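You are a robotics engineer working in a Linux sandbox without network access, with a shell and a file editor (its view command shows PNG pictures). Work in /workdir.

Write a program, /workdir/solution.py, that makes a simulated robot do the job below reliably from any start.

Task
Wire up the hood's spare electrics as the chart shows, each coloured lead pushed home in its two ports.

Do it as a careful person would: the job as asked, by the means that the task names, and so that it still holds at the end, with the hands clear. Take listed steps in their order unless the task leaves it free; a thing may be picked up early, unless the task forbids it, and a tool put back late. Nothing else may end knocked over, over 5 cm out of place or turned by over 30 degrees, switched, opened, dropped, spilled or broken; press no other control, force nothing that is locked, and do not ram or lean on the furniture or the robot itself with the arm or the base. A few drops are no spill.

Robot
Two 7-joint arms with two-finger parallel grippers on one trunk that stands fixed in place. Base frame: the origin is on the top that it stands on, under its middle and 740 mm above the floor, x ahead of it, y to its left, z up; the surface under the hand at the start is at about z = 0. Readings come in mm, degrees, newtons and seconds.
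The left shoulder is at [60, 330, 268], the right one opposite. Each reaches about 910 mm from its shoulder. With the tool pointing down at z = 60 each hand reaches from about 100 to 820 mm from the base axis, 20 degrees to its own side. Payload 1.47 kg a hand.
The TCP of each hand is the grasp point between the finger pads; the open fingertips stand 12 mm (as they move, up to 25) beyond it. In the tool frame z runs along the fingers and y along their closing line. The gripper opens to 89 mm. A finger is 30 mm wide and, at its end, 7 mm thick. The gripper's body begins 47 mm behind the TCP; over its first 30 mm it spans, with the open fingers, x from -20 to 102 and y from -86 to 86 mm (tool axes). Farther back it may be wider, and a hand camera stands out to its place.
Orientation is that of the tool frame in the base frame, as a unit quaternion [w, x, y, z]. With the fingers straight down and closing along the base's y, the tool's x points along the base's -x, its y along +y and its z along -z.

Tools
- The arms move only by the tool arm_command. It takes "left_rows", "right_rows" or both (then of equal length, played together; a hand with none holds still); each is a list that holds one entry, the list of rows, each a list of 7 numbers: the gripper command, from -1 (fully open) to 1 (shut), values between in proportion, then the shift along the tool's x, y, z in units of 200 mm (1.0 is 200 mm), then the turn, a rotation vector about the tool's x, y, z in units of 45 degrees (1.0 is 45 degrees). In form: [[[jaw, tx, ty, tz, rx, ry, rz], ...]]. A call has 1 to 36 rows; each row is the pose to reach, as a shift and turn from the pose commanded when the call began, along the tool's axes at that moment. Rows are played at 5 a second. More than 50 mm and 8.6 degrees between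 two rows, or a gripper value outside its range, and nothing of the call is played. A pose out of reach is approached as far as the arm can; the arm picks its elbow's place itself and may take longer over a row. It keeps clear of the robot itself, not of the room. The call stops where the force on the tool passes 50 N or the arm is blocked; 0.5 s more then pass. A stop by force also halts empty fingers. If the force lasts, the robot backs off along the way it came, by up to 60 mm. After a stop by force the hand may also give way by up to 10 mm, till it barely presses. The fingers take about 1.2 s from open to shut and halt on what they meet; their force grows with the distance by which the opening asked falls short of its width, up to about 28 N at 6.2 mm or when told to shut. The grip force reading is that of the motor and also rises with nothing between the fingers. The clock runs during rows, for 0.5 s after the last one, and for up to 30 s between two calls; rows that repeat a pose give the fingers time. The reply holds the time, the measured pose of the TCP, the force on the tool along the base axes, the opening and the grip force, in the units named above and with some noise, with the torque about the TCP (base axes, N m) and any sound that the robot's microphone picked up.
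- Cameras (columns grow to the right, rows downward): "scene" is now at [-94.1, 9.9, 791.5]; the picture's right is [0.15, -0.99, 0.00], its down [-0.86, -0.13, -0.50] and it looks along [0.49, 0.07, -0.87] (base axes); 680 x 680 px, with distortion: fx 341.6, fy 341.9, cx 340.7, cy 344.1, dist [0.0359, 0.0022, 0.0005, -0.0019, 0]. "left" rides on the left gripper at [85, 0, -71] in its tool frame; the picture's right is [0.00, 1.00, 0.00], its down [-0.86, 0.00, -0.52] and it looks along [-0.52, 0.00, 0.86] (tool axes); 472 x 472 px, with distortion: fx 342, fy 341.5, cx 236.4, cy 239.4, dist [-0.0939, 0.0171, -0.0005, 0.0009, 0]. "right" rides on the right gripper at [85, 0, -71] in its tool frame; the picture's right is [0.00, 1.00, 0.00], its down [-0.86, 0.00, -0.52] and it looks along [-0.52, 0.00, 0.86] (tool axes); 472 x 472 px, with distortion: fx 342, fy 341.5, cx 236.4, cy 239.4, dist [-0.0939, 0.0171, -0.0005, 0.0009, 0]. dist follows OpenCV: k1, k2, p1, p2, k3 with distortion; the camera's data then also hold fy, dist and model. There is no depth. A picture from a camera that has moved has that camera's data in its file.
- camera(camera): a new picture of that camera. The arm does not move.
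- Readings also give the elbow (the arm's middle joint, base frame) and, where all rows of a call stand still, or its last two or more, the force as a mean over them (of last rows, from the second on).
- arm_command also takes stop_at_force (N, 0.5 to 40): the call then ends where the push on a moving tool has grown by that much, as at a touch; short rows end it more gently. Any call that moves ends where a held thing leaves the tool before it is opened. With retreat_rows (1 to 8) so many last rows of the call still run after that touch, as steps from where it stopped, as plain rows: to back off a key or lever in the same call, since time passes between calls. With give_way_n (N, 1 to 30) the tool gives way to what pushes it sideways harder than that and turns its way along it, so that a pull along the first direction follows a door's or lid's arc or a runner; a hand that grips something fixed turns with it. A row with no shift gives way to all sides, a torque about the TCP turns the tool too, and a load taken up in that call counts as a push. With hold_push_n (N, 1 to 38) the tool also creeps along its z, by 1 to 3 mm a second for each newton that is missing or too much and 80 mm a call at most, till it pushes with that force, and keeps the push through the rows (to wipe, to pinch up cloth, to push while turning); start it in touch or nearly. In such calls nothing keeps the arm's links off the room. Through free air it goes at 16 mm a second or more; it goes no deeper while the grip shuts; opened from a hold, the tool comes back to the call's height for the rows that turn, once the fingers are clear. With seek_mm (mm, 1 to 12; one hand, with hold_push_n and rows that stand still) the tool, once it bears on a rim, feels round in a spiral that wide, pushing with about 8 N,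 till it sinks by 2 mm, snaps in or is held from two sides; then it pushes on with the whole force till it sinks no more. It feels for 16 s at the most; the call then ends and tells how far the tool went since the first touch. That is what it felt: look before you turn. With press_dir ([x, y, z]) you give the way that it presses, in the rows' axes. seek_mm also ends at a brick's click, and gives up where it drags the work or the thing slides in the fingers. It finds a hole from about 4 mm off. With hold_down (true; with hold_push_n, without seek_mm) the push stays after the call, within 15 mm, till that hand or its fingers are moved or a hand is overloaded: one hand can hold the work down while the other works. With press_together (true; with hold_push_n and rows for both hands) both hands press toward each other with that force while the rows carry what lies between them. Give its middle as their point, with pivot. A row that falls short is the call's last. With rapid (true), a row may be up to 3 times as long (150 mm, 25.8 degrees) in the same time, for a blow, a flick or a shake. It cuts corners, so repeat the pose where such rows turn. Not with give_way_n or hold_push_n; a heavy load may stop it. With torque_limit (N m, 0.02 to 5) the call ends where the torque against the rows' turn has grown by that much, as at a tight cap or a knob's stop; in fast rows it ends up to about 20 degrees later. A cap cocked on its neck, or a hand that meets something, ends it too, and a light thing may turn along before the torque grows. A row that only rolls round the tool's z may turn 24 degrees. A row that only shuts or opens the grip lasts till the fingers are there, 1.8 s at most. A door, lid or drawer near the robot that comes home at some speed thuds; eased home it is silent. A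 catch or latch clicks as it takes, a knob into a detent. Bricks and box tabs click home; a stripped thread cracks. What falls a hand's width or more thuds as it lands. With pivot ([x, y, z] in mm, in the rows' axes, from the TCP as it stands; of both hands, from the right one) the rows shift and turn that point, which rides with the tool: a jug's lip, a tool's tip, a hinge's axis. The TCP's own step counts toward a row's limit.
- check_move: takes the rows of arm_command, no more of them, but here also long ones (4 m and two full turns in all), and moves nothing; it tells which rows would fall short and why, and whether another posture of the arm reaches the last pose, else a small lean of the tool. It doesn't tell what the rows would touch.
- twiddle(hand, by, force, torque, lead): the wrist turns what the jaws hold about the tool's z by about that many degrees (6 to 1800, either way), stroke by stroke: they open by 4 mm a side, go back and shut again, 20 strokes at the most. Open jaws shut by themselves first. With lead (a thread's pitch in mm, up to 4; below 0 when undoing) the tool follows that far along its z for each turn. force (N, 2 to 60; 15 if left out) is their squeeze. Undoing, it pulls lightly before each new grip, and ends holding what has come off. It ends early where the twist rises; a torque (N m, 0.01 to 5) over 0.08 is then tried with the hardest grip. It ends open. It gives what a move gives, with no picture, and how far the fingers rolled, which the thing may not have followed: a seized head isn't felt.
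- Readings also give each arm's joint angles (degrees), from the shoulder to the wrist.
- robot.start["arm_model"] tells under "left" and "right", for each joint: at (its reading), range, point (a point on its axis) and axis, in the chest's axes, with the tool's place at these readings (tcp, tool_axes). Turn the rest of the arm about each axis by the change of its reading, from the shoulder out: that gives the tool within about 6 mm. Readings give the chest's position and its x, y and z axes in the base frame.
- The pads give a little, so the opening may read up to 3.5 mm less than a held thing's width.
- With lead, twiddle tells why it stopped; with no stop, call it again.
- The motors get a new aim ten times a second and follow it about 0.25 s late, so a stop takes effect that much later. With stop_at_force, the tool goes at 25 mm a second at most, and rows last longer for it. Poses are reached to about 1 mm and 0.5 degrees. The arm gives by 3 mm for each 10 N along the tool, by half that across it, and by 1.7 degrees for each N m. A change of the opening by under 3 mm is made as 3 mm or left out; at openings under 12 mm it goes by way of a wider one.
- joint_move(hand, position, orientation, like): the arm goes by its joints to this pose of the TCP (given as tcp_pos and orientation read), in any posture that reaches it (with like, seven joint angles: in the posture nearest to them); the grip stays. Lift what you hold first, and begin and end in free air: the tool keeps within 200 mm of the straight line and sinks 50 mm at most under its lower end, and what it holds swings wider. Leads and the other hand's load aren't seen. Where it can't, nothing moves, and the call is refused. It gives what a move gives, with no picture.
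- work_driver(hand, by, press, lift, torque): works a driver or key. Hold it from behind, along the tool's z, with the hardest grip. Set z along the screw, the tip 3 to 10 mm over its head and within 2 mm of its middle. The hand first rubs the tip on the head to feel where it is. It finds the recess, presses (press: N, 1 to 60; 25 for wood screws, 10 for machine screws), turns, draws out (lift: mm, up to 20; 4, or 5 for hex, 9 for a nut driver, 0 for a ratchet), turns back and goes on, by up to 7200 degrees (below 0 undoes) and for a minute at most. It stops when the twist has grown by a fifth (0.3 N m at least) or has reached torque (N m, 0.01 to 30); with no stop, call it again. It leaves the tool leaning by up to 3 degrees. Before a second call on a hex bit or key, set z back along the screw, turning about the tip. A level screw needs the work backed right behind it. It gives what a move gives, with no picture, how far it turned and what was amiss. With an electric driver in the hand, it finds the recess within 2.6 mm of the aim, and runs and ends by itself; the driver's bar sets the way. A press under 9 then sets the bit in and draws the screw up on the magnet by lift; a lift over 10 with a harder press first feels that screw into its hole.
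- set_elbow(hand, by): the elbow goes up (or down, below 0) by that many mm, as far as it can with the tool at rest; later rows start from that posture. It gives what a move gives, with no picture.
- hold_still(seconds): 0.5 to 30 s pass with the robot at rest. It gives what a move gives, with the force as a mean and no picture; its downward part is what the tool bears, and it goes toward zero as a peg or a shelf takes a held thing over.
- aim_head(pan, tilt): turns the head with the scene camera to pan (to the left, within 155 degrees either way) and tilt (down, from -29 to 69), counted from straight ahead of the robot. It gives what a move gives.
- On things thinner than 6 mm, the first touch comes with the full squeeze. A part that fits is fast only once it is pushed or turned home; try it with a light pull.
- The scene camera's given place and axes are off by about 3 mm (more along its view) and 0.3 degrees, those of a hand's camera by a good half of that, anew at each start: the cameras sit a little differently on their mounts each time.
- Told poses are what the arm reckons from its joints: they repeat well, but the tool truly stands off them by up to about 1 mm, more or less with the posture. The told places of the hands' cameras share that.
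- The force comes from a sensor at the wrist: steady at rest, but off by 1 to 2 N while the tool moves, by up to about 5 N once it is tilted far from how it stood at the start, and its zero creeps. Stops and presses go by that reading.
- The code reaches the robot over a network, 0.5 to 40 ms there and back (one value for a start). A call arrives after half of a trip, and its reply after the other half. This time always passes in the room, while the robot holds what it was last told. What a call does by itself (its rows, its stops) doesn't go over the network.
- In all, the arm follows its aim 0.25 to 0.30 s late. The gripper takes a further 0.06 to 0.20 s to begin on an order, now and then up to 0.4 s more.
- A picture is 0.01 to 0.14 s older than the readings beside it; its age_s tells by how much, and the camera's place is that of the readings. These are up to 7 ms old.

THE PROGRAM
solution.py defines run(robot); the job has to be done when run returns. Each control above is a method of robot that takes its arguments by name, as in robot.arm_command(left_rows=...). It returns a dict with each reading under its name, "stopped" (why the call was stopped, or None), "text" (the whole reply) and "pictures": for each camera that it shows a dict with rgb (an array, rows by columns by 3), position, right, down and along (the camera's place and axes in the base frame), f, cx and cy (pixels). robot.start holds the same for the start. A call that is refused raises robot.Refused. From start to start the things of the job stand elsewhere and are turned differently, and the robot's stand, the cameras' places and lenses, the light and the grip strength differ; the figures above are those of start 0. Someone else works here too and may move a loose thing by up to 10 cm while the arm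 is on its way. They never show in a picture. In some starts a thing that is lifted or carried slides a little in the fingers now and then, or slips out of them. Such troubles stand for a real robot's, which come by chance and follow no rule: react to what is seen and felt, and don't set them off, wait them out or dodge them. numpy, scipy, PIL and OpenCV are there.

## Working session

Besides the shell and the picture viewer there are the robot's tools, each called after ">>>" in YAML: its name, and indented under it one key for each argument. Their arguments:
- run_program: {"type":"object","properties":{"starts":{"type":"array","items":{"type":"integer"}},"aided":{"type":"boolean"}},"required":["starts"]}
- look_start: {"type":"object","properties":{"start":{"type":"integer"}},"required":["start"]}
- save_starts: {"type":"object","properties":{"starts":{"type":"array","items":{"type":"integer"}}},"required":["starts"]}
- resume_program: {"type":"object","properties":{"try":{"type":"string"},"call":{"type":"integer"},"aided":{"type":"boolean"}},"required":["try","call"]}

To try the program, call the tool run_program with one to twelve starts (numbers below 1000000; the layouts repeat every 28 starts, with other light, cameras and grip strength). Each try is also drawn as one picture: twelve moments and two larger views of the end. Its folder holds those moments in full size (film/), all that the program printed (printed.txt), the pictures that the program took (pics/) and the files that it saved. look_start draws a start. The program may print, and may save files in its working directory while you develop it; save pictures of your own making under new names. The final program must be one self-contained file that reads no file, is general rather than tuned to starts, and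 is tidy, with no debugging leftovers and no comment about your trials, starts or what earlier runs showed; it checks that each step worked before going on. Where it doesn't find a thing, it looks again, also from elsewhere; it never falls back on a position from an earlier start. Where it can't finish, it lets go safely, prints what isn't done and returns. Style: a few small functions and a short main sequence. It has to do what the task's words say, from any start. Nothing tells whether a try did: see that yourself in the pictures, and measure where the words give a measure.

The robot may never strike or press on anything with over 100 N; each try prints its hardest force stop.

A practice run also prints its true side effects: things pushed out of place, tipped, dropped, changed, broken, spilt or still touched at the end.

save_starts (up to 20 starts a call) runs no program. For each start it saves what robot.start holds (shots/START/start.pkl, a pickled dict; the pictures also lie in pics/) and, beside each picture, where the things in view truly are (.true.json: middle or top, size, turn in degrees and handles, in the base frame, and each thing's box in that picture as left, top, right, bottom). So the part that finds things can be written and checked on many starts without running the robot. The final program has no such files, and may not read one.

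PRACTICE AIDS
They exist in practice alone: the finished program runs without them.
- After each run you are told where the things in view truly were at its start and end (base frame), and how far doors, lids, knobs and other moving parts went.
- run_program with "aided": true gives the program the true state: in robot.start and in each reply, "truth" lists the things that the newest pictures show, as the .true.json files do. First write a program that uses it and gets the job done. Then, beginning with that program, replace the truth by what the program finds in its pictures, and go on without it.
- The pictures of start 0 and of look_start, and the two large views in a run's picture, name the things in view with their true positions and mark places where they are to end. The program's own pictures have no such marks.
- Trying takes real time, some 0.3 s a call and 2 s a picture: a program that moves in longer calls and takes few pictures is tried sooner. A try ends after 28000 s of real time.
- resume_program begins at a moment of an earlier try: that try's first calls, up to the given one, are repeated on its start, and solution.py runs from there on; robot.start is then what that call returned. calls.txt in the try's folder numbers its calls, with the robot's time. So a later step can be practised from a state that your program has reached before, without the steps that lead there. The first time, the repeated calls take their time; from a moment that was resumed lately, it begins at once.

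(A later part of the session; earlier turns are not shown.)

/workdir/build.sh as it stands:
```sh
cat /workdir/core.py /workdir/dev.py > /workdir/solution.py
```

```bash
cd /workdir; sed -n 80,140p dev.py; cat mock.py | head -70; ps aux | grep mock | head
```

```text
    _log('   # pushed grip_z %.1f dz %.1f calls %d end %s' % (grip_z, hand.pose[0][2] - z, _N[0] - n, _s(hand.pose[0], hand.board)))
    _log('push%.0f%s%s' % (port, '+' if r else '-', '' if _N[0] - n < 3 else 's' if r and _N[0] - n < 5 else '(seek#%d)' % _N[0])); return r
_gr = Hand.grasp
def _gr2(self, path, *a):
    n = _N[0]; r = _gr(self, path, *a)
    _log('%sgrasp%s' % (self.side[0], '+' if r else '-#%d' % (n + 2))); return r
Hand.grasp = _gr2
_fe = Hand.feel
def _fe2(self, *path, force, pace):
    r = _fe(self, *path, force=force, pace=pace)
    if not r and (force, pace) in ((10, 10), (38, 2)): _log('STOP%d#%d' % (force, _N[0]))
    return r
Hand.feel = _fe2
_fd = Job.find
def _fd2(self, colour, need):
    r = _fd(self, colour, need); _log('find v%d %s' % (r[0].number, _s(r[1])) if r else 'NOTFOUND'); return r
Job.find = _fd2
_hl, _CR = Job.rate, {}
def _hl2(self, view, colour, holds):
    r = _hl(self, view, colour, holds)
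    _CR.clear(); _CR.update({_h(h): t for t, h in sorted(r, key=first)[::-1]}); _log('   # holds v%d' % view.number, ' '.join('%s:%.0f' % x for x in sorted(_CR.items(), key=lambda x: x[1])[:12] if 'f' not in x[0])); return r
Job.rate = _hl2
_tl = Job.tilted
def _tl2(self, view, colour, plug):
    r = _tl(self, view, colour, plug); _log(('TILT%.0f' if abs(r.tilt) > 4 else '   # tilt %.1f') % r.tilt); return r
Job.tilted = _tl2
_pu = pick_up
def pick_up(hand, hold):
    if _CR[_h(hold)] > 15: _log('%s:%.0f' % (_h(hold), _CR[_h(hold)]))
    return _pu(hand, hold)
_wp, _LAST = way_to_lay, [None]
def way_to_lay(hold, near, far, up):
    _LAST[0] = hold, near, far, int(up); return _wp(hold, near, far, up)
_sh = Job.lay_out
def _sh2(self, colour, plug, limit):
    _log('LAY%d#%d' % (limit, _N[0])); t = _time.time(); r = _sh(self, colour, plug, limit)
    _log('v%d %s:%.0f->%s' % (_N[1], _h(_LAST[0][0]), _CR.get(_h(_LAST[0][0]), -1), _s(_LAST[0][1:])) if r else 'v%d none' % _N[1]); _log('   # took %.0f' % (_time.time() - t)); return r
Job.lay_out = _sh2
_do = Job.draw_out
def _do2(self, colour):
    if not self.filled[colour]: return _do(self, colour)
    _log('DRAW#%d' % _N[0]); r = _do(self, colour); _log('->' + _s(self.sightings[colour]) if r else 'none'); return r
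Job.draw_out = _do2
_gp = TopView.gap
def _gp2(self, colour, port):
    g = _gp(self, colour, port); _log('%s' % g); return g
TopView.gap = _gp2
_mv = Hand.move
def _mv2(self, *path, **k):
    guess = self.arm.follow(self.angles, steps_along(self.aim, path or [self.aim], 45))
    r = _mv(self, *path, **k)
    if r and guess:
        e = norm(self.arm.forward(guess[-1])[2][3] - self.arm.forward(self.angles)[2][3])
        if e > 70: _log('ELBOW#%d off %.0f' % (_N[0], e))
    return r
Hand.move = _mv2
_run = run
def run(robot):
    try: _run(_Robot(robot))
    except Exception:
        _log(_tb.format_exc()); print(_tb.format_exc()[-600:])
# kinematic mock: python mock.py START  -> /tmp/mock/log.txt
import os,sys,json,pickle,numpy as np,cv2
from view import load
i=int(sys.argv[1]); src=open('core.py').read()+open('dev.py').read()
BS=pickle.load(open('boards.pkl','rb')); T=json.load(open(f'shots/{i}/pics/000_scene.true.json'))['things']
os.makedirs(f'/tmp/mock{i}',exist_ok=True); os.chdir(f'/tmp/mock{i}')
exec(compile(src,'sol','exec'))
B=Frame(*BS[i%28]); rng=np.random.default_rng(i)
CH=dict(blue=[330,135],brown=[360,105],pink=[205,75],green=[300,45],purple=[235,15],orange=[-15,-235],white=[-45,-205],black=[-75,-295],red=[-105,-265],yellow=[-135,-325])
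match_chart=lambda p,b:CH; _mp=lambda b,p,s,t:(B,1); _fb=lambda r:B; camera_error=lambda *a:np.zeros(3)
P=[dict(c=t['name'].split()[0],p=np.array(t['centre'])-heading(t['yaw']-90),y=t['yaw']-90,port=None) for t in T if 'plug' in t['name']]
for k,c in enumerate(list(TONES)[5:]):
    a=rng.uniform(-160,-42)
    for d in (0,36): P.append(dict(c=c,p=B.at(a,-10-78*k-d,6),y=B.yaw+rng.uniform(-15,15),port=None))
RAT=1.1*np.exp(np.array(list(TONES.values()))@np.linalg.inv([[1/3,1,0],[1/3,-1,-1],[1/3,0,1]]))-.1
COL={c:np.clip(r*MAT,0,255).tolist() for c,r in zip(TONES,RAT)}
class R:
    class Refused(Exception): pass
    def __init__(s):
        s.start=load(i); s.t=0; s.S={}; s.held=None
        for d in ('left','right'):
            A=Arm(s.start['arm_model'][d],s.start['chest position']); q=np.radians(s.start[d+'_joint angles']); s.S[d]=dict(A=A,q=q,pose=A.pose(q),w=88.8)
    def reply(s,text=''):
        r=dict(text=text,stopped=None,clock=s.t)
        for d,h in s.S.items():
            r.update({d+'_tcp_pos':h['pose'][0].tolist(),d+'_orientation':np.roll(h['pose'][1].as_quat(),1).tolist(),d+'_joint angles':np.degrees(h['q']).tolist(),d+'_gripper_width':h['w'],d+'_wrist_force':[0,0,0],d+'_elbow':h['A'].forward(h['q'])[2][3].tolist()})
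        return r
    def check_move(s,**k):
        assert len(next(iter(k.values()))[0])<=36; return dict(text='every row is in reach')
    def joint_move(s,hand,position,orientation,like):
        h=s.S[hand]; h['q']=np.radians(like); h['pose']=np.array(position),Rotation.from_quat(np.roll(orientation,-1)); s.t+=2.5; return s.reply()
    def arm_command(s,**k):
        d='left' if 'left_rows' in k else 'right'; h=s.S[d]; rows=np.array(k[d+'_rows'][0]); p0,r0=h['pose']; text=''
        assert len(rows)<=36 and norm(np.diff(np.vstack([np.zeros(7),rows])[:,1:4],axis=0),axis=1).max()*200<50
        poses=[(p0+r0.apply(r[1:4]*200),r0*Rotation.from_rotvec(r[4:]*45,degrees=True)) for r in rows]
        q=h['A'].follow(h['q'],poses)
        if not q: return s.reply('fell short; the commanded pose')
        h['q']=q[-1]; h['pose']=poses[-1]; s.t+=.5+len(rows)*.2; w=44.7*(1-rows[-1,0]); F=Frame(poses[-1][0],bearing(poses[-1][1].apply((-1,0,0))))
        if w<1 and not s.held:
            h['w']=0
            for x in P:
                l=F.local(x['p'])
                if abs(l[1])<6 and -5<l[0]<140 and abs(poses[-1][0][2]-22-x['p'][2])<8 and rng.random()>.15: s.held=x,l[0]; h['w']=12 if l[0]<25 else 2.8; break
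        elif w>1:
            if s.held and s.held[0]['port'] is None: s.held[0]['p'][2]=6
            s.held=None; h['w']=w
        if s.held:
            x=s.held[0]; x['p']=F.at(s.held[1],0,poses[-1][0][2]-22); x['y']=F.yaw; l=B.local(x['p'])
            if l[0]>-12 and l[2]>30 and rng.random()>-1:
                x['port']=PORTS[abs(PORTS-l[1]).argmin()]; x['p']=B.at(-12-3*(rng.random()<.1),x['port'],42); text='heard: snap'
            if l[0]<-30: x['port']=None
            if l[0]>-12 and l[2]>30: h['pose']=B.at(-18,l[1],poses[-1][0][2]),poses[-1][1]; text+=' commanded pose'
        return s.reply(text)
    def camera(s,camera):
        p,r=s.S[camera]['pose']; pic=dict(s.start['pictures'][camera],position=p+r.apply((85,0,-71)),right=r.apply((0,1,0)),down=r.apply((-.857,0,-.515)),along=r.apply((-.515,0,.857)))
        im=np.zeros((472,472,3),np.uint8)+np.uint8(MAT)
        for x in sorted(P,key=lambda x:x['p'][2]):
            F=Frame(x['p'],x['y']); z=x['p'][2]
            for pts in (F.at(*np.array([(12,6),(-12,6),(-13,4.3),(-24,2),(-24,-2),(-13,-4.3),(-12,-6),(12,-6)]).T,z),): cv2.fillPoly(im,[np.int32(project(pic,pts)*8)],COL[x['c']],shift=3)
            end=F.at(-160,0,2) if x['port'] is None else B.at(-140,np.mean(CH[x['c']]),20)
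            cv2.polylines(im,[np.int32(project(pic,np.linspace(F.at(-24 if x['port'] is None else -45,0,z),end,9))*8)],False,COL[x['c']],3,shift=3)
            cv2.polylines(im,[np.int32(project(pic,F.at([-24,-45],0,z))*8)],False,COL[x['c']],3,shift=3)
        return dict(pictures={camera:dict(pic,rgb=cv2.blur(im,(2,2)))})
cv2.setNumThreads(1); run(R())
agent    15529  0.0  0.0   4320  2668 ?        S    17:27   0:00 grep mock
```

```bash
cd /workdir && grep -v '^   #' /tmp/mock8/log.txt | tr '\n' ' ' | tail -c 1500; echo; pkill -f mock.py; cp core.py old/core_v13.py; sh build.sh; python -c "import solution"
```

```text
1.5 -1.25 -0.5 -1.5 lgrasp-#1979 lgrasp-#1987 press360- lgrasp+ press330+SNAP lgrasp+ press300+SNAP lgrasp+ press235+SNAP lgrasp+ press205+SNAP lgrasp+ press135+SNAP lgrasp+ press105+SNAP lgrasp+ press75+SNAP lgrasp+ press15+SNAP lgrasp+ press-15+SNAP lgrasp-#2096 lgrasp+ press-45+SNAP lgrasp-#2115 lgrasp+ press-75+SNAP lgrasp+ press-105+SNAP lgrasp+ press-135+SNAP < park left = None rgrasp+ press-205+SNAP rgrasp+ press-235+SNAP rgrasp-#2181 rgrasp+ press-265+SNAP rgrasp+ press-295+SNAP rgrasp+ press-325+SNAP < park right = None < order  (green) = (green) > plug_in  green < park left = None < park right = None find v198 (Plug(-76,418 y-14 s0.91)) DRAW#2253 < park left = None rgrasp-#2260 rgrasp+ push300+ ->(Plug(-220,60 y0 s1.00)) < park right = None find v204 (Plug(-76,417 y-15 s0.91)) DRAW#2308 < park left = None rgrasp+ push300+ ->(Plug(-220,120 y0 s1.00)) < park right = None find v210 (Plug(-76,417 y-15 s0.91)) DRAW#2355 < park left = None rgrasp+ push300+ ->(Plug(-220,-0 y0 s1.00)) < park right = None find v216 (Plug(-76,417 y-15 s0.91)) DRAW#2402 < park left = None rgrasp+ push300+ ->(Plug(-220,60 y0 s1.00)) < park right = None find v222 (Plug(-76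,417 y-15 s0.91)) DRAW#2449 < park left = None rgrasp-#2456 rgrasp-#2464 none DRAW#2470 rgrasp+ push300+ ->(Plug(-250,90 y0 s1.00)) < park right = None find v228 (Plug(-76,417 y-15 s0.91)) DRAW#2514 < park left = None rgrasp+ push300+ ->(Plug(-250,30 y0 s1.00)) < park right = None find v234 (Plug(-76,417 y-15 s0.91)) DRAW#2561 
```

>>> run_program:
  starts: [372,400,428,456,376,378,386,391,398,404,414,419]

```text
start 372: the program ran to its end; ended at 1897 s after 1012 calls; force stops 0; side effects: none; picture: runs/035_start372/film.png
truly, at the start (base frame, mm): green lead middle [-46.0, 159.0, 2.0]; green plug middle [41.0, 231.0, 6.0], turned 120.0 degrees; green plug middle [59.0, 200.0, 6.0], turned 120.0 degrees; purple lead middle [30.0, 98.0, 2.0]; purple plug middle [125.0, 159.0, 6.0], turned 114.0 degrees; purple plug middle [139.0, 126.0, 6.0], turned 114.0 degrees; brown lead middle [116.0, -37.0, 2.0]; brown plug middle [173.0, 61.0, 6.0], turned 141.0 degrees; brown plug middle [200.0, 38.0, 6.0], turned 138.0 degrees; pink lead middle [121.0, -101.0, 3.0]; pink plug middle [197.0, -24.0, 6.0], turned 127.0 degrees; pink plug middle [224.0, -46.0, 6.0], turned 123.0 degrees; blue lead middle [234.0, -91.0, 2.0]; blue plug middle [271.0, 17.0, 6.0], turned 146.0 degrees; blue plug middle [301.0, -4.0, 6.0], turned 146.0 degrees; red lead middle [304.0, -163.0, 3.0]
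truly, at the end (base frame, mm): green lead middle [204.0, 35.0, 30.0]; green plug middle [353.0, 6.0, 42.0], turned -45.0 degrees; green plug middle [173.0, 187.0, 42.0], turned 135.0 degrees; purple lead middle [242.0, 26.0, 26.0]; purple plug middle [374.0, -15.0, 42.0], turned 135.0 degrees; purple plug middle [218.0, 141.0, 42.0], turned 135.0 degrees; brown lead middle [162.0, 80.0, 22.0]; brown plug middle [310.0, 49.0, 42.0], turned 134.0 degrees; brown plug middle [130.0, 229.0, 42.0], turned 135.0 degrees; pink lead middle [219.0, 9.0, 26.0]; pink plug middle [240.0, 120.0, 42.0], turned -45.0 degrees; pink plug middle [331.0, 28.0, 42.0], turned -46.0 degrees; blue lead middle [184.0, 80.0, 23.0]; blue plug middle [289.0, 70.0, 42.0], turned 135.0 degrees; blue plug middle [151.0, 208.0, 42.0], turned 136.0 degrees; red lead middle [460.0, -235.0, 32.0]
All leads are wired and checked.

start 400: the program ran to its end; ended at 2024 s after 1084 calls; force stops 1, the hardest at 50 N; side effects: none; picture: runs/035_start400/film.png
truly, at the start (base frame, mm): green lead middle [-46.0, 159.0, 2.0]; green plug middle [41.0, 231.0, 6.0], turned 120.0 degrees; green plug middle [59.0, 200.0, 6.0], turned 120.0 degrees; purple lead middle [30.0, 98.0, 2.0]; purple plug middle [125.0, 159.0, 6.0], turned 114.0 degrees; purple plug middle [139.0, 126.0, 6.0], turned 114.0 degrees; brown lead middle [116.0, -37.0, 2.0]; brown plug middle [173.0, 61.0, 6.0], turned 141.0 degrees; brown plug middle [200.0, 38.0, 6.0], turned 138.0 degrees; pink lead middle [121.0, -101.0, 3.0]; pink plug middle [197.0, -24.0, 6.0], turned 127.0 degrees; pink plug middle [224.0, -46.0, 6.0], turned 123.0 degrees; blue lead middle [234.0, -91.0, 2.0]; blue plug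 middle [271.0, 17.0, 6.0], turned 146.0 degrees; blue plug middle [301.0, -4.0, 6.0], turned 146.0 degrees; red lead middle [304.0, -163.0, 3.0]
truly, at the end (base frame, mm): green lead middle [203.0, 35.0, 31.0]; green plug middle [353.0, 6.0, 42.0], turned -46.0 degrees; green plug middle [173.0, 187.0, 42.0], turned 135.0 degrees; purple lead middle [246.0, 30.0, 27.0]; purple plug middle [374.0, -15.0, 42.0], turned 135.0 degrees; purple plug middle [218.0, 141.0, 42.0], turned 135.0 degrees; brown lead middle [164.0, 83.0, 28.0]; brown plug middle [310.0, 49.0, 42.0], turned 135.0 degrees; brown plug middle [130.0, 229.0, 42.0], turned 135.0 degrees; pink lead middle [211.0, -1.0, 23.0]; pink plug middle [240.0, 119.0, 42.0], turned 135.0 degrees; pink plug middle [332.0, 28.0, 42.0], turned 135.0 degrees; blue lead middle [193.0, 76.0, 26.0]; blue plug middle [289.0, 70.0, 42.0], turned 135.0 degrees; blue plug middle [151.0, 208.0, 42.0], turned 135.0 degrees; red lead middle [439.0, -223.0, 28.0]
All leads are wired and checked.

start 428: the program ran to its end; ended at 2209 s after 1182 calls; force stops 0; side effects: none; picture: runs/035_start428/film.png
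truly, at the start (base frame, mm): green lead middle [-46.0, 159.0, 2.0]; green plug middle [41.0, 231.0, 6.0], turned 120.0 degrees; green plug middle [59.0, 200.0, 6.0], turned 120.0 degrees; purple lead middle [30.0, 98.0, 2.0]; purple plug middle [125.0, 159.0, 6.0], turned 114.0 degrees; purple plug middle [139.0, 126.0, 6.0], turned 114.0 degrees; brown lead middle [116.0, -37.0, 2.0]; brown plug middle [173.0, 61.0, 6.0], turned 141.0 degrees; brown plug middle [200.0, 38.0, 6.0], turned 138.0 degrees; pink lead middle [121.0, -101.0, 3.0]; pink plug middle [197.0, -24.0, 6.0], turned 127.0 degrees; pink plug middle [224.0, -46.0, 6.0], turned 123.0 degrees; blue lead middle [234.0, -91.0, 2.0]; blue plug middle [271.0, 17.0, 6.0], turned 146.0 degrees; blue plug middle [301.0, -4.0, 6.0], turned 146.0 degrees; red lead middle [304.0, -163.0, 3.0]
truly, at the end (base frame, mm): green lead middle [203.0, 35.0, 31.0]; green plug middle [353.0, 6.0, 42.0], turned -46.0 degrees; green plug middle [173.0, 187.0, 42.0], turned 135.0 degrees; purple lead middle [245.0, 33.0, 26.0]; purple plug middle [374.0, -15.0, 42.0], turned 135.0 degrees; purple plug middle [218.0, 141.0, 42.0], turned 134.0 degrees; brown lead middle [163.0, 83.0, 26.0]; brown plug middle [310.0, 49.0, 42.0], turned 135.0 degrees; brown plug middle [130.0, 229.0, 42.0], turned 135.0 degrees; pink lead middle [224.0, 9.0, 28.0]; pink plug middle [240.0, 120.0, 42.0], turned -45.0 degrees; pink plug middle [332.0, 28.0, 42.0], turned -46.0 degrees; blue lead middle [189.0, 76.0, 26.0]; blue plug middle [289.0, 70.0, 42.0], turned 135.0 degrees; blue plug middle [151.0, 208.0, 42.0], turned 135.0 degrees; red lead middle [444.0, -229.0, 20.0]
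All leads are wired and checked.

start 456: the program ran to its end; ended at 1921 s after 1038 calls; force stops 0; side effects: none; picture: runs/035_start456/film.png
truly, at the start (base frame, mm): green lead middle [-46.0, 159.0, 2.0]; green plug middle [41.0, 231.0, 6.0], turned 120.0 degrees; green plug middle [59.0, 200.0, 6.0], turned 120.0 degrees; purple lead middle [30.0, 98.0, 2.0]; purple plug middle [125.0, 159.0, 6.0], turned 114.0 degrees; purple plug middle [139.0, 126.0, 6.0], turned 114.0 degrees; brown lead middle [116.0, -37.0, 2.0]; brown plug middle [173.0, 61.0, 6.0], turned 141.0 degrees; brown plug middle [200.0, 38.0, 6.0], turned 138.0 degrees; pink lead middle [121.0, -101.0, 3.0]; pink plug middle [197.0, -24.0, 6.0], turned 127.0 degrees; pink plug middle [224.0, -46.0, 6.0], turned 123.0 degrees; blue lead middle [234.0, -91.0, 2.0]; blue plug middle [271.0, 17.0, 6.0], turned 146.0 degrees; blue plug middle [301.0, -4.0, 6.0], turned 146.0 degrees; red lead middle [304.0, -163.0, 3.0]
truly, at the end (base frame, mm): green lead middle [203.0, 36.0, 29.0]; green plug middle [353.0, 6.0, 42.0], turned -46.0 degrees; green plug middle [173.0, 187.0, 42.0], turned 135.0 degrees; purple lead middle [246.0, 32.0, 26.0]; purple plug middle [374.0, -15.0, 42.0], turned 134.0 degrees; purple plug middle [218.0, 141.0, 42.0], turned 135.0 degrees; brown lead middle [162.0, 82.0, 27.0]; brown plug middle [310.0, 49.0, 42.0], turned 134.0 degrees; brown plug middle [130.0, 229.0, 42.0], turned 135.0 degrees; pink lead middle [213.0, -1.0, 22.0]; pink plug middle [240.0, 120.0, 42.0], turned 135.0 degrees; pink plug middle [332.0, 28.0, 42.0], turned 135.0 degrees; blue lead middle [191.0, 76.0, 25.0]; blue plug middle [289.0, 70.0,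 42.0], turned 135.0 degrees; blue plug middle [151.0, 208.0, 42.0], turned 135.0 degrees; red lead middle [442.0, -229.0, 20.0]
All leads are wired and checked.

start 376: the program ran to its end; ended at 1706 s after 936 calls; force stops 0; side effects: none; picture: runs/035_start376/film.png
truly, at the start (base frame, mm): green lead middle [286.0, 274.0, 4.0]; green plug middle [390.0, 320.0, 6.0], turned 106.0 degrees; green plug middle [397.0, 286.0, 6.0], turned 105.0 degrees; purple lead middle [243.0, 250.0, 3.0]; purple plug middle [355.0, 228.0, 6.0], turned 71.0 degrees; purple plug middle [341.0, 194.0, 6.0], turned 72.0 degrees; brown lead middle [270.0, 80.0, 2.0]; brown plug middle [376.0, 119.0, 6.0], turned 101.0 degrees; brown plug middle [383.0, 84.0, 6.0], turned 101.0 degrees; pink lead middle [235.0, 39.0, 4.0]; pink plug middle [352.0, 37.0, 6.0], turned 89.0 degrees; pink plug middle [337.0, 4.0, 6.0], turned 80.0 degrees; blue lead middle [249.0, -39.0, 2.0]; blue plug middle [361.0, -32.0, 6.0], turned 83.0 degrees; blue plug middle [358.0, -67.0, 6.0], turned 82.0 degrees; red lead middle [232.0, -129.0, 2.0]
truly, at the end (base frame, mm): green lead middle [368.0, 80.0, 24.0]; green plug middle [454.0, 210.0, 42.0], turned 89.0 degrees; green plug middle [454.0, -45.0, 42.0], turned 90.0 degrees; purple lead middle [377.0, 36.0, 26.0]; purple plug middle [454.0, -75.0, 42.0], turned 90.0 degrees; purple plug middle [454.0, 145.0, 42.0], turned 90.0 degrees; brown lead middle [408.0, 147.0, 40.0]; brown plug middle [454.0, 16.0, 42.0], turned 89.0 degrees; brown plug middle [454.0, 270.0, 42.0], turned 90.0 degrees; pink lead middle [350.0, 49.0, 18.0]; pink plug middle [454.0, 115.0, 42.0], turned 90.0 degrees; pink plug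 middle [454.0, -15.0, 42.0], turned 90.0 degrees; blue lead middle [375.0, 142.0, 21.0]; blue plug middle [454.0, 45.0, 42.0], turned 90.0 degrees; blue plug middle [454.0, 240.0, 42.0], turned 90.0 degrees; red lead middle [363.0, -274.0, 25.0]
All leads are wired and checked.

start 378: the program ran to its end; ended at 1652 s after 906 calls; force stops 0; side effects: none; picture: runs/035_start378/film.png
truly, at the start (base frame, mm): green lead middle [292.0, 355.0, 2.0]; green plug middle [401.0, 325.0, 6.0], turned 65.0 degrees; green plug middle [386.0, 292.0, 6.0], turned 65.0 degrees; purple lead middle [202.0, 163.0, 2.0]; purple plug middle [312.0, 189.0, 6.0], turned 94.0 degrees; purple plug middle [315.0, 153.0, 6.0], turned 94.0 degrees; brown lead middle [266.0, 111.0, 2.0]; brown plug middle [378.0, 123.0, 6.0], turned 87.0 degrees; brown plug middle [376.0, 87.0, 6.0], turned 87.0 degrees; pink lead middle [244.0, 5.0, 4.0]; pink plug middle [349.0, 47.0, 6.0], turned 103.0 degrees; pink plug middle [356.0, 12.0, 6.0], turned 101.0 degrees; blue lead middle [288.0, -28.0, 2.0]; blue plug middle [401.0, -32.0, 6.0], turned 79.0 degrees; blue plug middle [393.0, -68.0, 6.0], turned 79.0 degrees; red lead middle [276.0, -133.0, 2.0]
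truly, at the end (base frame, mm): green lead middle [378.0, 83.0, 34.0]; green plug middle [454.0, -45.0, 42.0], turned 89.0 degrees; green plug middle [454.0, 210.0, 42.0], turned 90.0 degrees; purple lead middle [378.0, 35.0, 28.0]; purple plug middle [454.0, -75.0, 42.0], turned 89.0 degrees; purple plug middle [454.0, 145.0, 42.0], turned 90.0 degrees; brown lead middle [369.0, 142.0, 21.0]; brown plug middle [454.0, 270.0, 42.0], turned 90.0 degrees; brown plug middle [454.0, 15.0, 42.0], turned 90.0 degrees; pink lead middle [350.0, 45.0, 20.0]; pink plug middle [454.0, -15.0, 42.0], turned -90.0 degrees; pink plug middle [454.0, 115.0, 42.0], turned -90.0 degrees; blue lead middle [372.0, 142.0, 23.0]; blue plug middle [454.0, 45.0, 42.0], turned 90.0 degrees; blue plug middle [454.0, 240.0, 42.0], turned 90.0 degrees; red lead middle [366.0, -250.0, 30.0]
All leads are wired and checked.

start 386: the program ran to its end; ended at 2524 s after 1328 calls; force stops 0; side effects: none; picture: runs/035_start386/film.png
truly, at the start (base frame, mm): green lead middle [259.0, 377.0, 3.0]; green plug middle [366.0, 423.0, 6.0], turned 110.0 degrees; green plug middle [369.0, 386.0, 6.0], turned 102.0 degrees; purple lead middle [238.0, 345.0, 3.0]; purple plug middle [344.0, 321.0, 6.0], turned 66.0 degrees; purple plug middle [338.0, 286.0, 6.0], turned 68.0 degrees; brown lead middle [299.0, 241.0, 2.0]; brown plug middle [409.0, 270.0, 6.0], turned 95.0 degrees; brown plug middle [412.0, 234.0, 6.0], turned 95.0 degrees; pink lead middle [281.0, 176.0, 2.0]; pink plug middle [393.0, 163.0, 6.0], turned 74.0 degrees; pink plug middle [383.0, 128.0, 6.0], turned 74.0 degrees; blue lead middle [283.0, 93.0, 2.0]; blue plug middle [395.0, 84.0, 6.0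], turned 76.0 degrees; blue plug middle [387.0, 49.0, 6.0], turned 76.0 degrees; red lead middle [244.0, -40.0, 3.0]
truly, at the end (base frame, mm): green lead middle [367.0, 184.0, 32.0]; green plug middle [454.0, 55.0, 42.0], turned 90.0 degrees; green plug middle [454.0, 310.0, 42.0], turned 90.0 degrees; purple lead middle [374.0, 137.0, 35.0]; purple plug middle [454.0, 25.0, 42.0], turned 90.0 degrees; purple plug middle [454.0, 245.0, 42.0], turned 90.0 degrees; brown lead middle [367.0, 242.0, 30.0]; brown plug middle [454.0, 370.0, 42.0], turned 90.0 degrees; brown plug middle [454.0, 115.0, 42.0], turned 90.0 degrees; pink lead middle [350.0, 151.0, 18.0]; pink plug middle [454.0, 215.0, 42.0], turned 90.0 degrees; pink plug middle [454.0, 85.0, 42.0], turned 90.0 degrees; blue lead middle [359.0, 237.0, 26.0]; blue plug middle [454.0, 145.0, 42.0], turned -90.0 degrees; blue plug middle [454.0, 340.0, 42.0], turned 90.0 degrees; red lead middle [386.0, -176.0, 36.0]
All leads are wired and checked.

start 391: the program ran to its end; ended at 1540 s after 873 calls; force stops 0; side effects: none; picture: runs/035_start391/film.png
truly, at the start (base frame, mm): green lead middle [297.0, 272.0, 4.0]; green plug middle [409.0, 296.0, 6.0], turned 96.0 degrees; green plug middle [407.0, 259.0, 6.0], turned 91.0 degrees; purple lead middle [224.0, 237.0, 4.0]; purple plug middle [330.0, 202.0, 6.0], turned 64.0 degrees; purple plug middle [315.0, 169.0, 6.0], turned 64.0 degrees; brown lead middle [310.0, 160.0, 2.0]; brown plug middle [423.0, 173.0, 6.0], turned 88.0 degrees; brown plug middle [421.0, 137.0, 6.0], turned 88.0 degrees; pink lead middle [305.0, 65.0, 2.0]; pink plug middle [416.0, 45.0, 6.0], turned 71.0 degrees; pink plug middle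 [404.0, 11.0, 6.0], turned 71.0 degrees; blue lead middle [237.0, -22.0, 2.0]; blue plug middle [349.0, -30.0, 6.0], turned 77.0 degrees; blue plug middle [341.0, -65.0, 6.0], turned 77.0 degrees; red lead middle [283.0, -153.0, 2.0]
truly, at the end (base frame, mm): green lead middle [382.0, 82.0, 31.0]; green plug middle [454.0, -45.0, 42.0], turned 89.0 degrees; green plug middle [454.0, 210.0, 42.0], turned 90.0 degrees; purple lead middle [361.0, 37.0, 26.0]; purple plug middle [454.0, -75.0, 42.0], turned -91.0 degrees; purple plug middle [454.0, 145.0, 42.0], turned -91.0 degrees; brown lead middle [380.0, 147.0, 33.0]; brown plug middle [454.0, 15.0, 42.0], turned 90.0 degrees; brown plug middle [454.0, 270.0, 42.0], turned 90.0 degrees; pink lead middle [351.0, 50.0, 17.0]; pink plug middle [454.0, 115.0, 42.0], turned 90.0 degrees; pink plug middle [454.0, -15.0, 42.0], turned 90.0 degrees; blue lead middle [363.0, 150.0, 33.0]; blue plug middle [454.0, 45.0, 42.0], turned 89.0 degrees; blue plug middle [454.0, 240.0, 42.0], turned 90.0 degrees; red lead middle [364.0, -273.0, 23.0]
All leads are wired and checked.

start 398: the program ran to its end; ended at 1711 s after 950 calls; force stops 0; side effects: none; picture: runs/035_start398/film.png
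truly, at the start (base frame, mm): green plug middle [330.0, 417.0, 6.0], turned 85.0 degrees; green plug middle [326.0, 382.0, 6.0], turned 83.0 degrees; purple lead middle [308.0, 374.0, 2.0]; purple plug middle [414.0, 414.0, 6.0], turned 101.0 degrees; purple plug middle [421.0, 379.0, 6.0], turned 101.0 degrees; brown lead middle [233.0, 270.0, 2.0]; brown plug middle [344.0, 295.0, 6.0], turned 94.0 degrees; brown plug middle [346.0, 259.0, 6.0], turned 94.0 degrees; pink lead middle [256.0, 209.0, 2.0]; pink plug middle [368.0, 215.0, 6.0], turned 84.0 degrees; pink plug middle [365.0, 179.0, 6.0], turned 84.0 degrees; blue lead middle [254.0, 130.0, 2.0]; blue plug middle [366.0, 116.0, 6.0], turned 74.0 degrees; blue plug middle [356.0, 81.0, 6.0], turned 74.0 degrees; red lead middle [311.0, 1.0, 2.0]; red plug middle [418.0, 38.0, 6.0], turned 100.0 degrees
truly, at the end (base frame, mm): green lead middle [397.0, 235.0, 29.0]; green plug middle [454.0, 360.0, 42.0], turned -90.0 degrees; green plug middle [454.0, 105.0, 42.0], turned -86.0 degrees; purple lead middle [378.0, 185.0, 26.0]; purple plug middle [454.0, 75.0, 42.0], turned 90.0 degrees; purple plug middle [454.0, 295.0, 42.0], turned 90.0 degrees; brown lead middle [397.0, 294.0, 31.0]; brown plug middle [454.0, 420.0, 42.0], turned -89.0 degrees; brown plug middle [454.0, 165.0, 42.0], turned 90.0 degrees; pink lead middle [350.0, 200.0, 18.0]; pink plug middle [454.0, 265.0, 42.0], turned 90.0 degrees; pink plug middle [454.0, 135.0, 42.0], turned 90.0 degrees; blue lead middle [372.0, 291.0, 26.0]; blue plug middle [454.0, 195.0, 42.0], turned 90.0 degrees; blue plug middle [454.0, 390.0, 42.0], turned 90.0 degrees; red lead middle [373.0, -116.0, 22.0]
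All leads are wired and checked.

start 404: the program ran to its end; ended at 1537 s after 931 calls; force stops 0; side effects: none; picture: runs/035_start404/film.png
truly, at the start (base frame, mm): green lead middle [286.0, 274.0, 4.0]; green plug middle [390.0, 320.0, 6.0], turned 106.0 degrees; green plug middle [397.0, 286.0, 6.0], turned 105.0 degrees; purple lead middle [243.0, 250.0, 3.0]; purple plug middle [355.0, 228.0, 6.0], turned 71.0 degrees; purple plug middle [341.0, 194.0, 6.0], turned 72.0 degrees; brown lead middle [270.0, 80.0, 2.0]; brown plug middle [376.0, 119.0, 6.0], turned 101.0 degrees; brown plug middle [383.0, 84.0, 6.0], turned 101.0 degrees; pink lead middle [235.0, 39.0, 4.0]; pink plug middle [352.0, 37.0, 6.0], turned 89.0 degrees; pink plug middle [337.0, 4.0, 6.0], turned 80.0 degrees; blue lead middle [249.0, -39.0, 2.0]; blue plug middle [361.0, -32.0, 6.0], turned 83.0 degrees; blue plug middle [358.0, -67.0, 6.0], turned 82.0 degrees; red lead middle [232.0, -129.0, 2.0]
truly, at the end (base frame, mm): green lead middle [368.0, 81.0, 28.0]; green plug middle [454.0, 210.0, 42.0], turned 89.0 degrees; green plug middle [454.0, -45.0, 42.0], turned 89.0 degrees; purple lead middle [376.0, 36.0, 27.0]; purple plug middle [454.0, -75.0, 42.0], turned 89.0 degrees; purple plug middle [454.0, 145.0, 42.0], turned 90.0 degrees; brown lead middle [370.0, 143.0, 21.0]; brown plug middle [454.0, 270.0, 42.0], turned 90.0 degrees; brown plug middle [454.0, 15.0, 42.0], turned 90.0 degrees; pink lead middle [349.0, 49.0, 19.0]; pink plug middle [454.0, 115.0, 42.0], turned 90.0 degrees; pink plug middle [454.0, -15.0, 42.0], turned 89.0 degrees; blue lead middle [374.0, 143.0, 23.0]; blue plug middle [454.0, 45.0, 42.0], turned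 90.0 degrees; blue plug middle [454.0, 240.0, 42.0], turned 90.0 degrees; red lead middle [352.0, -268.0, 28.0]
All leads are wired and checked.

start 414: the program ran to its end; ended at 2853 s after 1829 calls; force stops 0; side effects: none; picture: runs/035_start414/film.png
truly, at the start (base frame, mm): green lead middle [259.0, 377.0, 3.0]; green plug middle [366.0, 423.0, 6.0], turned 110.0 degrees; green plug middle [369.0, 386.0, 6.0], turned 102.0 degrees; purple lead middle [238.0, 345.0, 3.0]; purple plug middle [344.0, 320.0, 6.0], turned 66.0 degrees; purple plug middle [338.0, 286.0, 6.0], turned 68.0 degrees; brown lead middle [299.0, 241.0, 2.0]; brown plug middle [409.0, 269.0, 6.0], turned 95.0 degrees; brown plug middle [412.0, 234.0, 6.0], turned 95.0 degrees; pink lead middle [281.0, 176.0, 2.0]; pink plug middle [393.0, 162.0, 6.0], turned 74.0 degrees; pink plug middle [384.0, 128.0, 6.0], turned 74.0 degrees; blue lead middle [283.0, 93.0, 2.0]; blue plug middle [395.0, 84.0, 6.0], turned 76.0 degrees; blue plug middle [387.0, 49.0, 6.0], turned 76.0 degrees; red lead middle [244.0, -40.0, 3.0]
truly, at the end (base frame, mm): green lead middle [368.0, 185.0, 26.0]; green plug middle [454.0, 310.0, 42.0], turned 90.0 degrees; green plug middle [454.0, 55.0, 42.0], turned 90.0 degrees; purple lead middle [362.0, 133.0, 23.0]; purple plug middle [454.0, 25.0, 42.0], turned -89.0 degrees; purple plug middle [454.0, 245.0, 42.0], turned 90.0 degrees; brown lead middle [370.0, 239.0, 23.0]; brown plug middle [454.0, 370.0, 42.0], turned 90.0 degrees; brown plug middle [454.0, 115.0, 42.0], turned 90.0 degrees; pink lead middle [353.0, 151.0, 15.0]; pink plug middle [454.0, 215.0, 42.0], turned 90.0 degrees; pink plug middle [454.0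, 85.0, 42.0], turned 90.0 degrees; blue lead middle [360.0, 236.0, 26.0]; blue plug middle [454.0, 145.0, 42.0], turned -89.0 degrees; blue plug middle [454.0, 340.0, 42.0], turned 90.0 degrees; red lead middle [413.0, 6.0, 19.0]
Not wired: red

start 419: the program ran to its end; ended at 1745 s after 978 calls; force stops 0; side effects: none; picture: runs/035_start419/film.png
truly, at the start (base frame, mm): green lead middle [297.0, 272.0, 4.0]; green plug middle [409.0, 297.0, 6.0], turned 96.0 degrees; green plug middle [407.0, 259.0, 6.0], turned 91.0 degrees; purple lead middle [223.0, 237.0, 4.0]; purple plug middle [330.0, 202.0, 6.0], turned 64.0 degrees; purple plug middle [315.0, 169.0, 6.0], turned 64.0 degrees; brown lead middle [310.0, 160.0, 2.0]; brown plug middle [423.0, 173.0, 6.0], turned 88.0 degrees; brown plug middle [421.0, 137.0, 6.0], turned 88.0 degrees; pink lead middle [305.0, 65.0, 2.0]; pink plug middle [416.0, 45.0, 6.0], turned 71.0 degrees; pink plug middle [404.0, 11.0, 6.0], turned 71.0 degrees; blue lead middle [237.0, -22.0, 2.0]; blue plug middle [349.0, -30.0, 6.0], turned 77.0 degrees; blue plug middle [341.0, -65.0, 6.0], turned 77.0 degrees; red lead middle [283.0, -153.0, 2.0]
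truly, at the end (base frame, mm): green lead middle [380.0, 97.0, 33.0]; green plug middle [454.0, -45.0, 42.0], turned 89.0 degrees; green plug middle [454.0, 210.0, 42.0], turned 90.0 degrees; purple lead middle [409.0, 9.0, 40.0]; purple plug middle [454.0, -75.0, 42.0], turned 89.0 degrees; purple plug middle [454.0, 145.0, 42.0], turned 90.0 degrees; brown lead middle [373.0, 135.0, 21.0]; brown plug middle [454.0, 270.0, 42.0], turned 90.0 degrees; brown plug middle [454.0, 15.0, 42.0], turned 90.0 degrees; pink lead middle [349.0, 50.0, 19.0]; pink plug middle [454.0, 115.0, 42.0], turned 90.0 degrees; pink plug middle [454.0, -15.0, 42.0], turned 90.0 degrees; blue lead middle [357.0, 143.0, 25.0]; blue plug middle [454.0, 45.0, 42.0], turned -90.0 degrees; blue plug middle [454.0, 240.0, 42.0], turned -90.0 degrees; red lead middle [365.0, -250.0, 31.0]
All leads are wired and checked.
```

```bash
cd /workdir; cat sum.sh ev.sh show.sh; sh sum.sh runs/035_start414 9000
```

```text
grep -v '^   #' $1/log.txt | sed 's/< plug_in = True//; s/< plug_in = False/FAILED/; s/> plug_in /\n>/; s/< park \(l\|r\).*/park\1/; s/< order.*=/\n>order/; s/Plug//g; s/\.00//g; s/ = True/+/; s/ = \(False\|None\)/-/; s/find //; s/^park.$//; s/^board.*//; s/^ports.*//; s/ s0\.[89][0-9])/)/; s/< press_again /press/' | tr '\n' ' ' | sed 's/ >/\n>/g; s/  */ /g' | awk -v all=$3 '/^> (green|purple|brown|pink|blue|red|white|yellow|black|orange) v[0-9]* \([^)]*\) .grasp\+ push[-0-9]*\+s? *$/ && all=="" {n++; next} {print} END {print n " plain"}' | cut -c1-${2:-700}; grep -h 'leant\|its limit\|blocked\|REFUSED\|thud' $1/log.txt | cut -c1-250 | head -5; grep -o ' t[0-9]* ' $1/log.txt | tail -1
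for d in runs/$1*; do echo $d $(sh sum.sh $d 2000 | grep -o 'LEANT[^ ]*\|leant[^ ]*\|LOST[^ ]*\|press-\?[0-9]*- \|press-\?[0-9]*+SNAP\|thud\|STOP[0-9#]*\|grasp-#[0-9]*\|push-\?[0-9]*[-+](seek#[0-9]*)\|push-\?[0-9]\+-s\? \|TILT-[0-9]*\|NOTFOUND\|ELBOW#[0-9]* off [0-9]*' | tr '\n' ' '); done
# show.sh RUN TEXT BEFORE AFTER
grep -n -F "$2" -B$3 -A$4 runs/$1/log.txt | sed 's/^[0-9]*[-:]//' | grep -v joint | sed 's/ j\[[^]]*\] el-\?[0-9]*//; s/stopped in row \([0-9]*\) (\w* hand)/r\1/; s/the force on the tool changed by as much.*/FORCE/; s/the \w* tool went since the first touch//; s/: it sank and bears.*/SANK/' | cut -c1-150
 
>order (pink blue brown purple green) 
> pink v3 ((-72,153 y-16) (-82,118 y-16 s0.88)) lgrasp+ push75+ 
> pink v4 ((-61,155 y20)) lgrasp+ push205+ 
> blue v5 ((-79,39 y-14) (-71,72 y-18 s0.70)) lgrasp+ push135+ 
> blue v6 ((-65,84 y-18 s0.64)) DRAW#102 lgrasp+ pop push330+ ->((-220,90 y0 s1)) v7 ((-210,120 y-102)) DRAW#131 lgrasp+ pop push330+ ->((-220,150 y0 s1)) v10 ((-212,174 y-109)) lgrasp+ push135+s 
> brown v13 ((-54,223 y6) (-57,259 y4 s0.85)) lgrasp+ push360+ 
> brown v14 ((-22,211 y-8 s0.64)) DRAW#201 lgrasp+ pop push360+ ->((-220,90 y0 s1)) v15 ((-195,98 y-97)) DRAW#230 lgrasp+ pop push360+ ->((-220,150 y0 s1)) v19 ((-204,74 y-101)) B+0:41 lgrasp+ push105+s 
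> purple v22 ((-122,311 y-25) (-129,277 y-23 s0.85)) B+24:28 lgrasp+ push235+s 
> purple v23 ((-101,326 y-4)) DRAW#303 rgrasp+ pop push235+ ->((-220,60 y0 s1)) v24 ((-214,85 y-111)) rgrasp+ push15+s 
> green v27 ((-74,348 y47) (-100,411 y39 s0.89)) lgrasp+ push300+s 
> green v28 ((-56,356 y63)) DRAW#374 lgrasp+ pop push300+ ->((-220,90 y0 s1)) v29 ((-204,110 y-92)) DRAW#403 lgrasp+ pop push300+ ->((-220,30 y0 s1)) v32 ((-203,58 y-96)) lgrasp+ push45+ 
>order (yellow white black red orange) 
> yellow v37 ((-49,-205 y10) (-56,-169 y10 s0.84)) rgrasp+ push-135+ 
> yellow v38 ((-46,-207 y14)) rgrasp+ push-325+ 
> white v39 ((-51,-95 y-18) (-62,-129 y-18 s0.78)) rgrasp+ push-45+ 
> white v41 ((-43,-140 y-14 s0.71)) DRAW#527 rgrasp+ pop push-205+ ->((-220,-30 y0 s1)) v48 ((-200,-83 y77 s0.66)) B+0:32 rgrasp+ push-45-(seek#595) rgrasp+ press-45+SNAP 
> black v56 ((-149,-285 y-31 s0.65)) rgrasp-#641 v58 ((-150,-284 y-31 s0.63)) TILT8 LAY55#661 lgrasp+ v61 C2@-186,-260:2->(F(-220,-120 y0) F(-220,60 y0) 460) v62 ((-214,-124 y12 s0.79)) rgrasp+ push-75+(seek#705) 
> black v65 ((-220,33 y67 s0.79)) rgrasp+ push-295+s 
> red v68 ((-35,-51 y-106 s0.62)) LAY40#749 v70 none LAY100#757 v72 none LAY180#765 v74 none LAY300#773 rgrasp-#785 v76 C6@-97,75:236->(F(-220,-90 y0) F(-220,90 y0) 460) v77 ((-35,-51 y-108 s0.60)) TILT6 LAY55#801 v81 none LAY115#809 v83 none LAY195#817 v85 none LAY315#825 rgrasp-#837 v87 C6@-91,71:282->(F(-220,-90 y0) F(-220,90 y0) 460) v88 ((-35,-51 y-110 s0.62)) LAY70#853 v92 none LAY130#861 v94 none LAY210#869 v96 none LAY330#877 v98 none FAILED 
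> orange v99 ((-55,-373 y-34) (-75,-403 y-33 s0.83)) rgrasp+ push-235+s 
> orange v100 ((-75,-402 y-45)) B+0:37 rgrasp+ push-15+ 
> check -0.5 -2.5 inf -1.5 0.5 -1.25 inf -0.5 -2.25 -0.25 -0.75 -1.75 0.25 -0.75 0.25 -0.25 -1.25 -0.25 -0.25 0.75 lgrasp+ press360+ lgrasp+ press330+ lgrasp+ press300+ lgrasp+ press235+ lgrasp+ press205+ lgrasp+ press135+ lgrasp+ press105+ lgrasp+ press75+ lgrasp+ press45+ lgrasp+ press15+ lgrasp+ press-15+ lgrasp+ press-45+ lgrasp+ press-75+ lgrasp+ press-135+ rgrasp+ press-205+ rgrasp+ press-235+ rgrasp+ press-295+ rgrasp+ press-325+ 
>order () 
>order (red) 
> red v107 ((-28,-48 y-97 s0.61)) LAY40#1175 v111 none LAY100#1183 v113 none LAY180#1191 v115 none LAY300#1199 rgrasp-#1211 v117 C4@-79,65:259->(F(-220,-90 y0) F(-220,90 y0) 460) v118 ((-29,-47 y-98 s0.62)) TILT-6 LAY55#1227 v122 none LAY115#1235 v124 none LAY195#1243 v126 none LAY315#1251 v128 none FAILED
> check -1.5 -1.75 inf -0.75 0.5 -1.75 inf 0.25 -3.75 1.0 -0.5 -1.5 -0.25 -1.5 0.5 -1.5 -1.5 -0.5 -0.5 -0.5 lgrasp+ press360+ lgrasp+ press330+ lgrasp+ press300+ lgrasp+ press235+ lgrasp+ press205+ lgrasp+ press135+ lgrasp+ press105+ lgrasp+ press75+ lgrasp+ press45+ lgrasp+ press15+ lgrasp+ press-15+ lgrasp+ press-45+ lgrasp+ press-75+ lgrasp+ press-135+ rgrasp+ press-205+ rgrasp+ press-235+ rgrasp+ press-295+ rgrasp+ press-325+ 
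>order () 
>order (red) 
> red v135 ((-29,-47 y-96 s0.63)) TILT-4 LAY40#1511 v139 none LAY100#1519 v141 none LAY180#1527 v143 none LAY300#1535 rgrasp-#1543 v144 C5@-66,-56:179->(F(-220,-90 y0) F(-220,90 y0) 460) v146 ((-108,79 y150)) LAY55#1566 v150 none LAY115#1574 v152 none LAY195#1582 v154 none LAY315#1590 v156 none FAILED
> check -1.75 -2.5 inf -0.75 0.5 -1.25 inf -0.25 -2.25 0.75 0.75 -1.25 0.0 -1.25 0.75 -0.5 -1.5 -0.5 0.5 0.5 lgrasp+ press360+ lgrasp+ press330+ lgrasp+ press300+ lgrasp+ press235+ lgrasp+ press205+ lgrasp+ press135+ lgrasp+ press105+ lgrasp+ press75+ lgrasp+ press45+ lgrasp+ press15+ lgrasp+ press-15+ lgrasp+ press-45+ lgrasp+ press-75+ lgrasp+ press-135+ rgrasp+ press-205+ rgrasp+ press-235+ rgrasp+ press-295+ rgrasp+ press-325+ real 2833 s 
 plain
 t2853 
```

```bash
cd /workdir && sh ev.sh 035_ | cut -c1-700
```

```text
runs/035_start372 TILT-6 grasp-#785 grasp-#792 press360-
runs/035_start376
runs/035_start378 push75+(seek#195) push-135-(seek#383)
runs/035_start386 push45-(seek#360) NOTFOUND TILT-14 TILT-4 TILT-14 push-75-(seek#942) press-75+SNAP
runs/035_start391 push205+(seek#83) LOST#148 STOP10#148
runs/035_start398 push-105+(seek#438)
runs/035_start400 ELBOW#109 off 83 grasp-#382 grasp-#536 grasp-#857 grasp-#864 press360-
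runs/035_start404 grasp-#239 grasp-#285
runs/035_start414 push-45-(seek#595) press-45+SNAP grasp-#641 push-75+(seek#705) grasp-#785 grasp-#837 grasp-#1211 TILT-6 TILT-4 grasp-#1543
runs/035_start419 TILT-4 TILT-8 STOP10#589 TILT-7
runs/035_start428 ELBOW#109 off 81 TILT-6 grasp-#421 grasp-#724 grasp-#955 grasp-#962 press360-
runs/035_start456 ELBOW#109 off 84 NOTFOUND ELBOW#251 off 170 push205-(seek#318) press205+SNAP grasp-#811 grasp-#818 press360-
```

```bash
cd /workdir && python lv.py raw 035_start414:1,33,34,39,41,48,68,69,70,76,144,146
```

```text
(no output)
```

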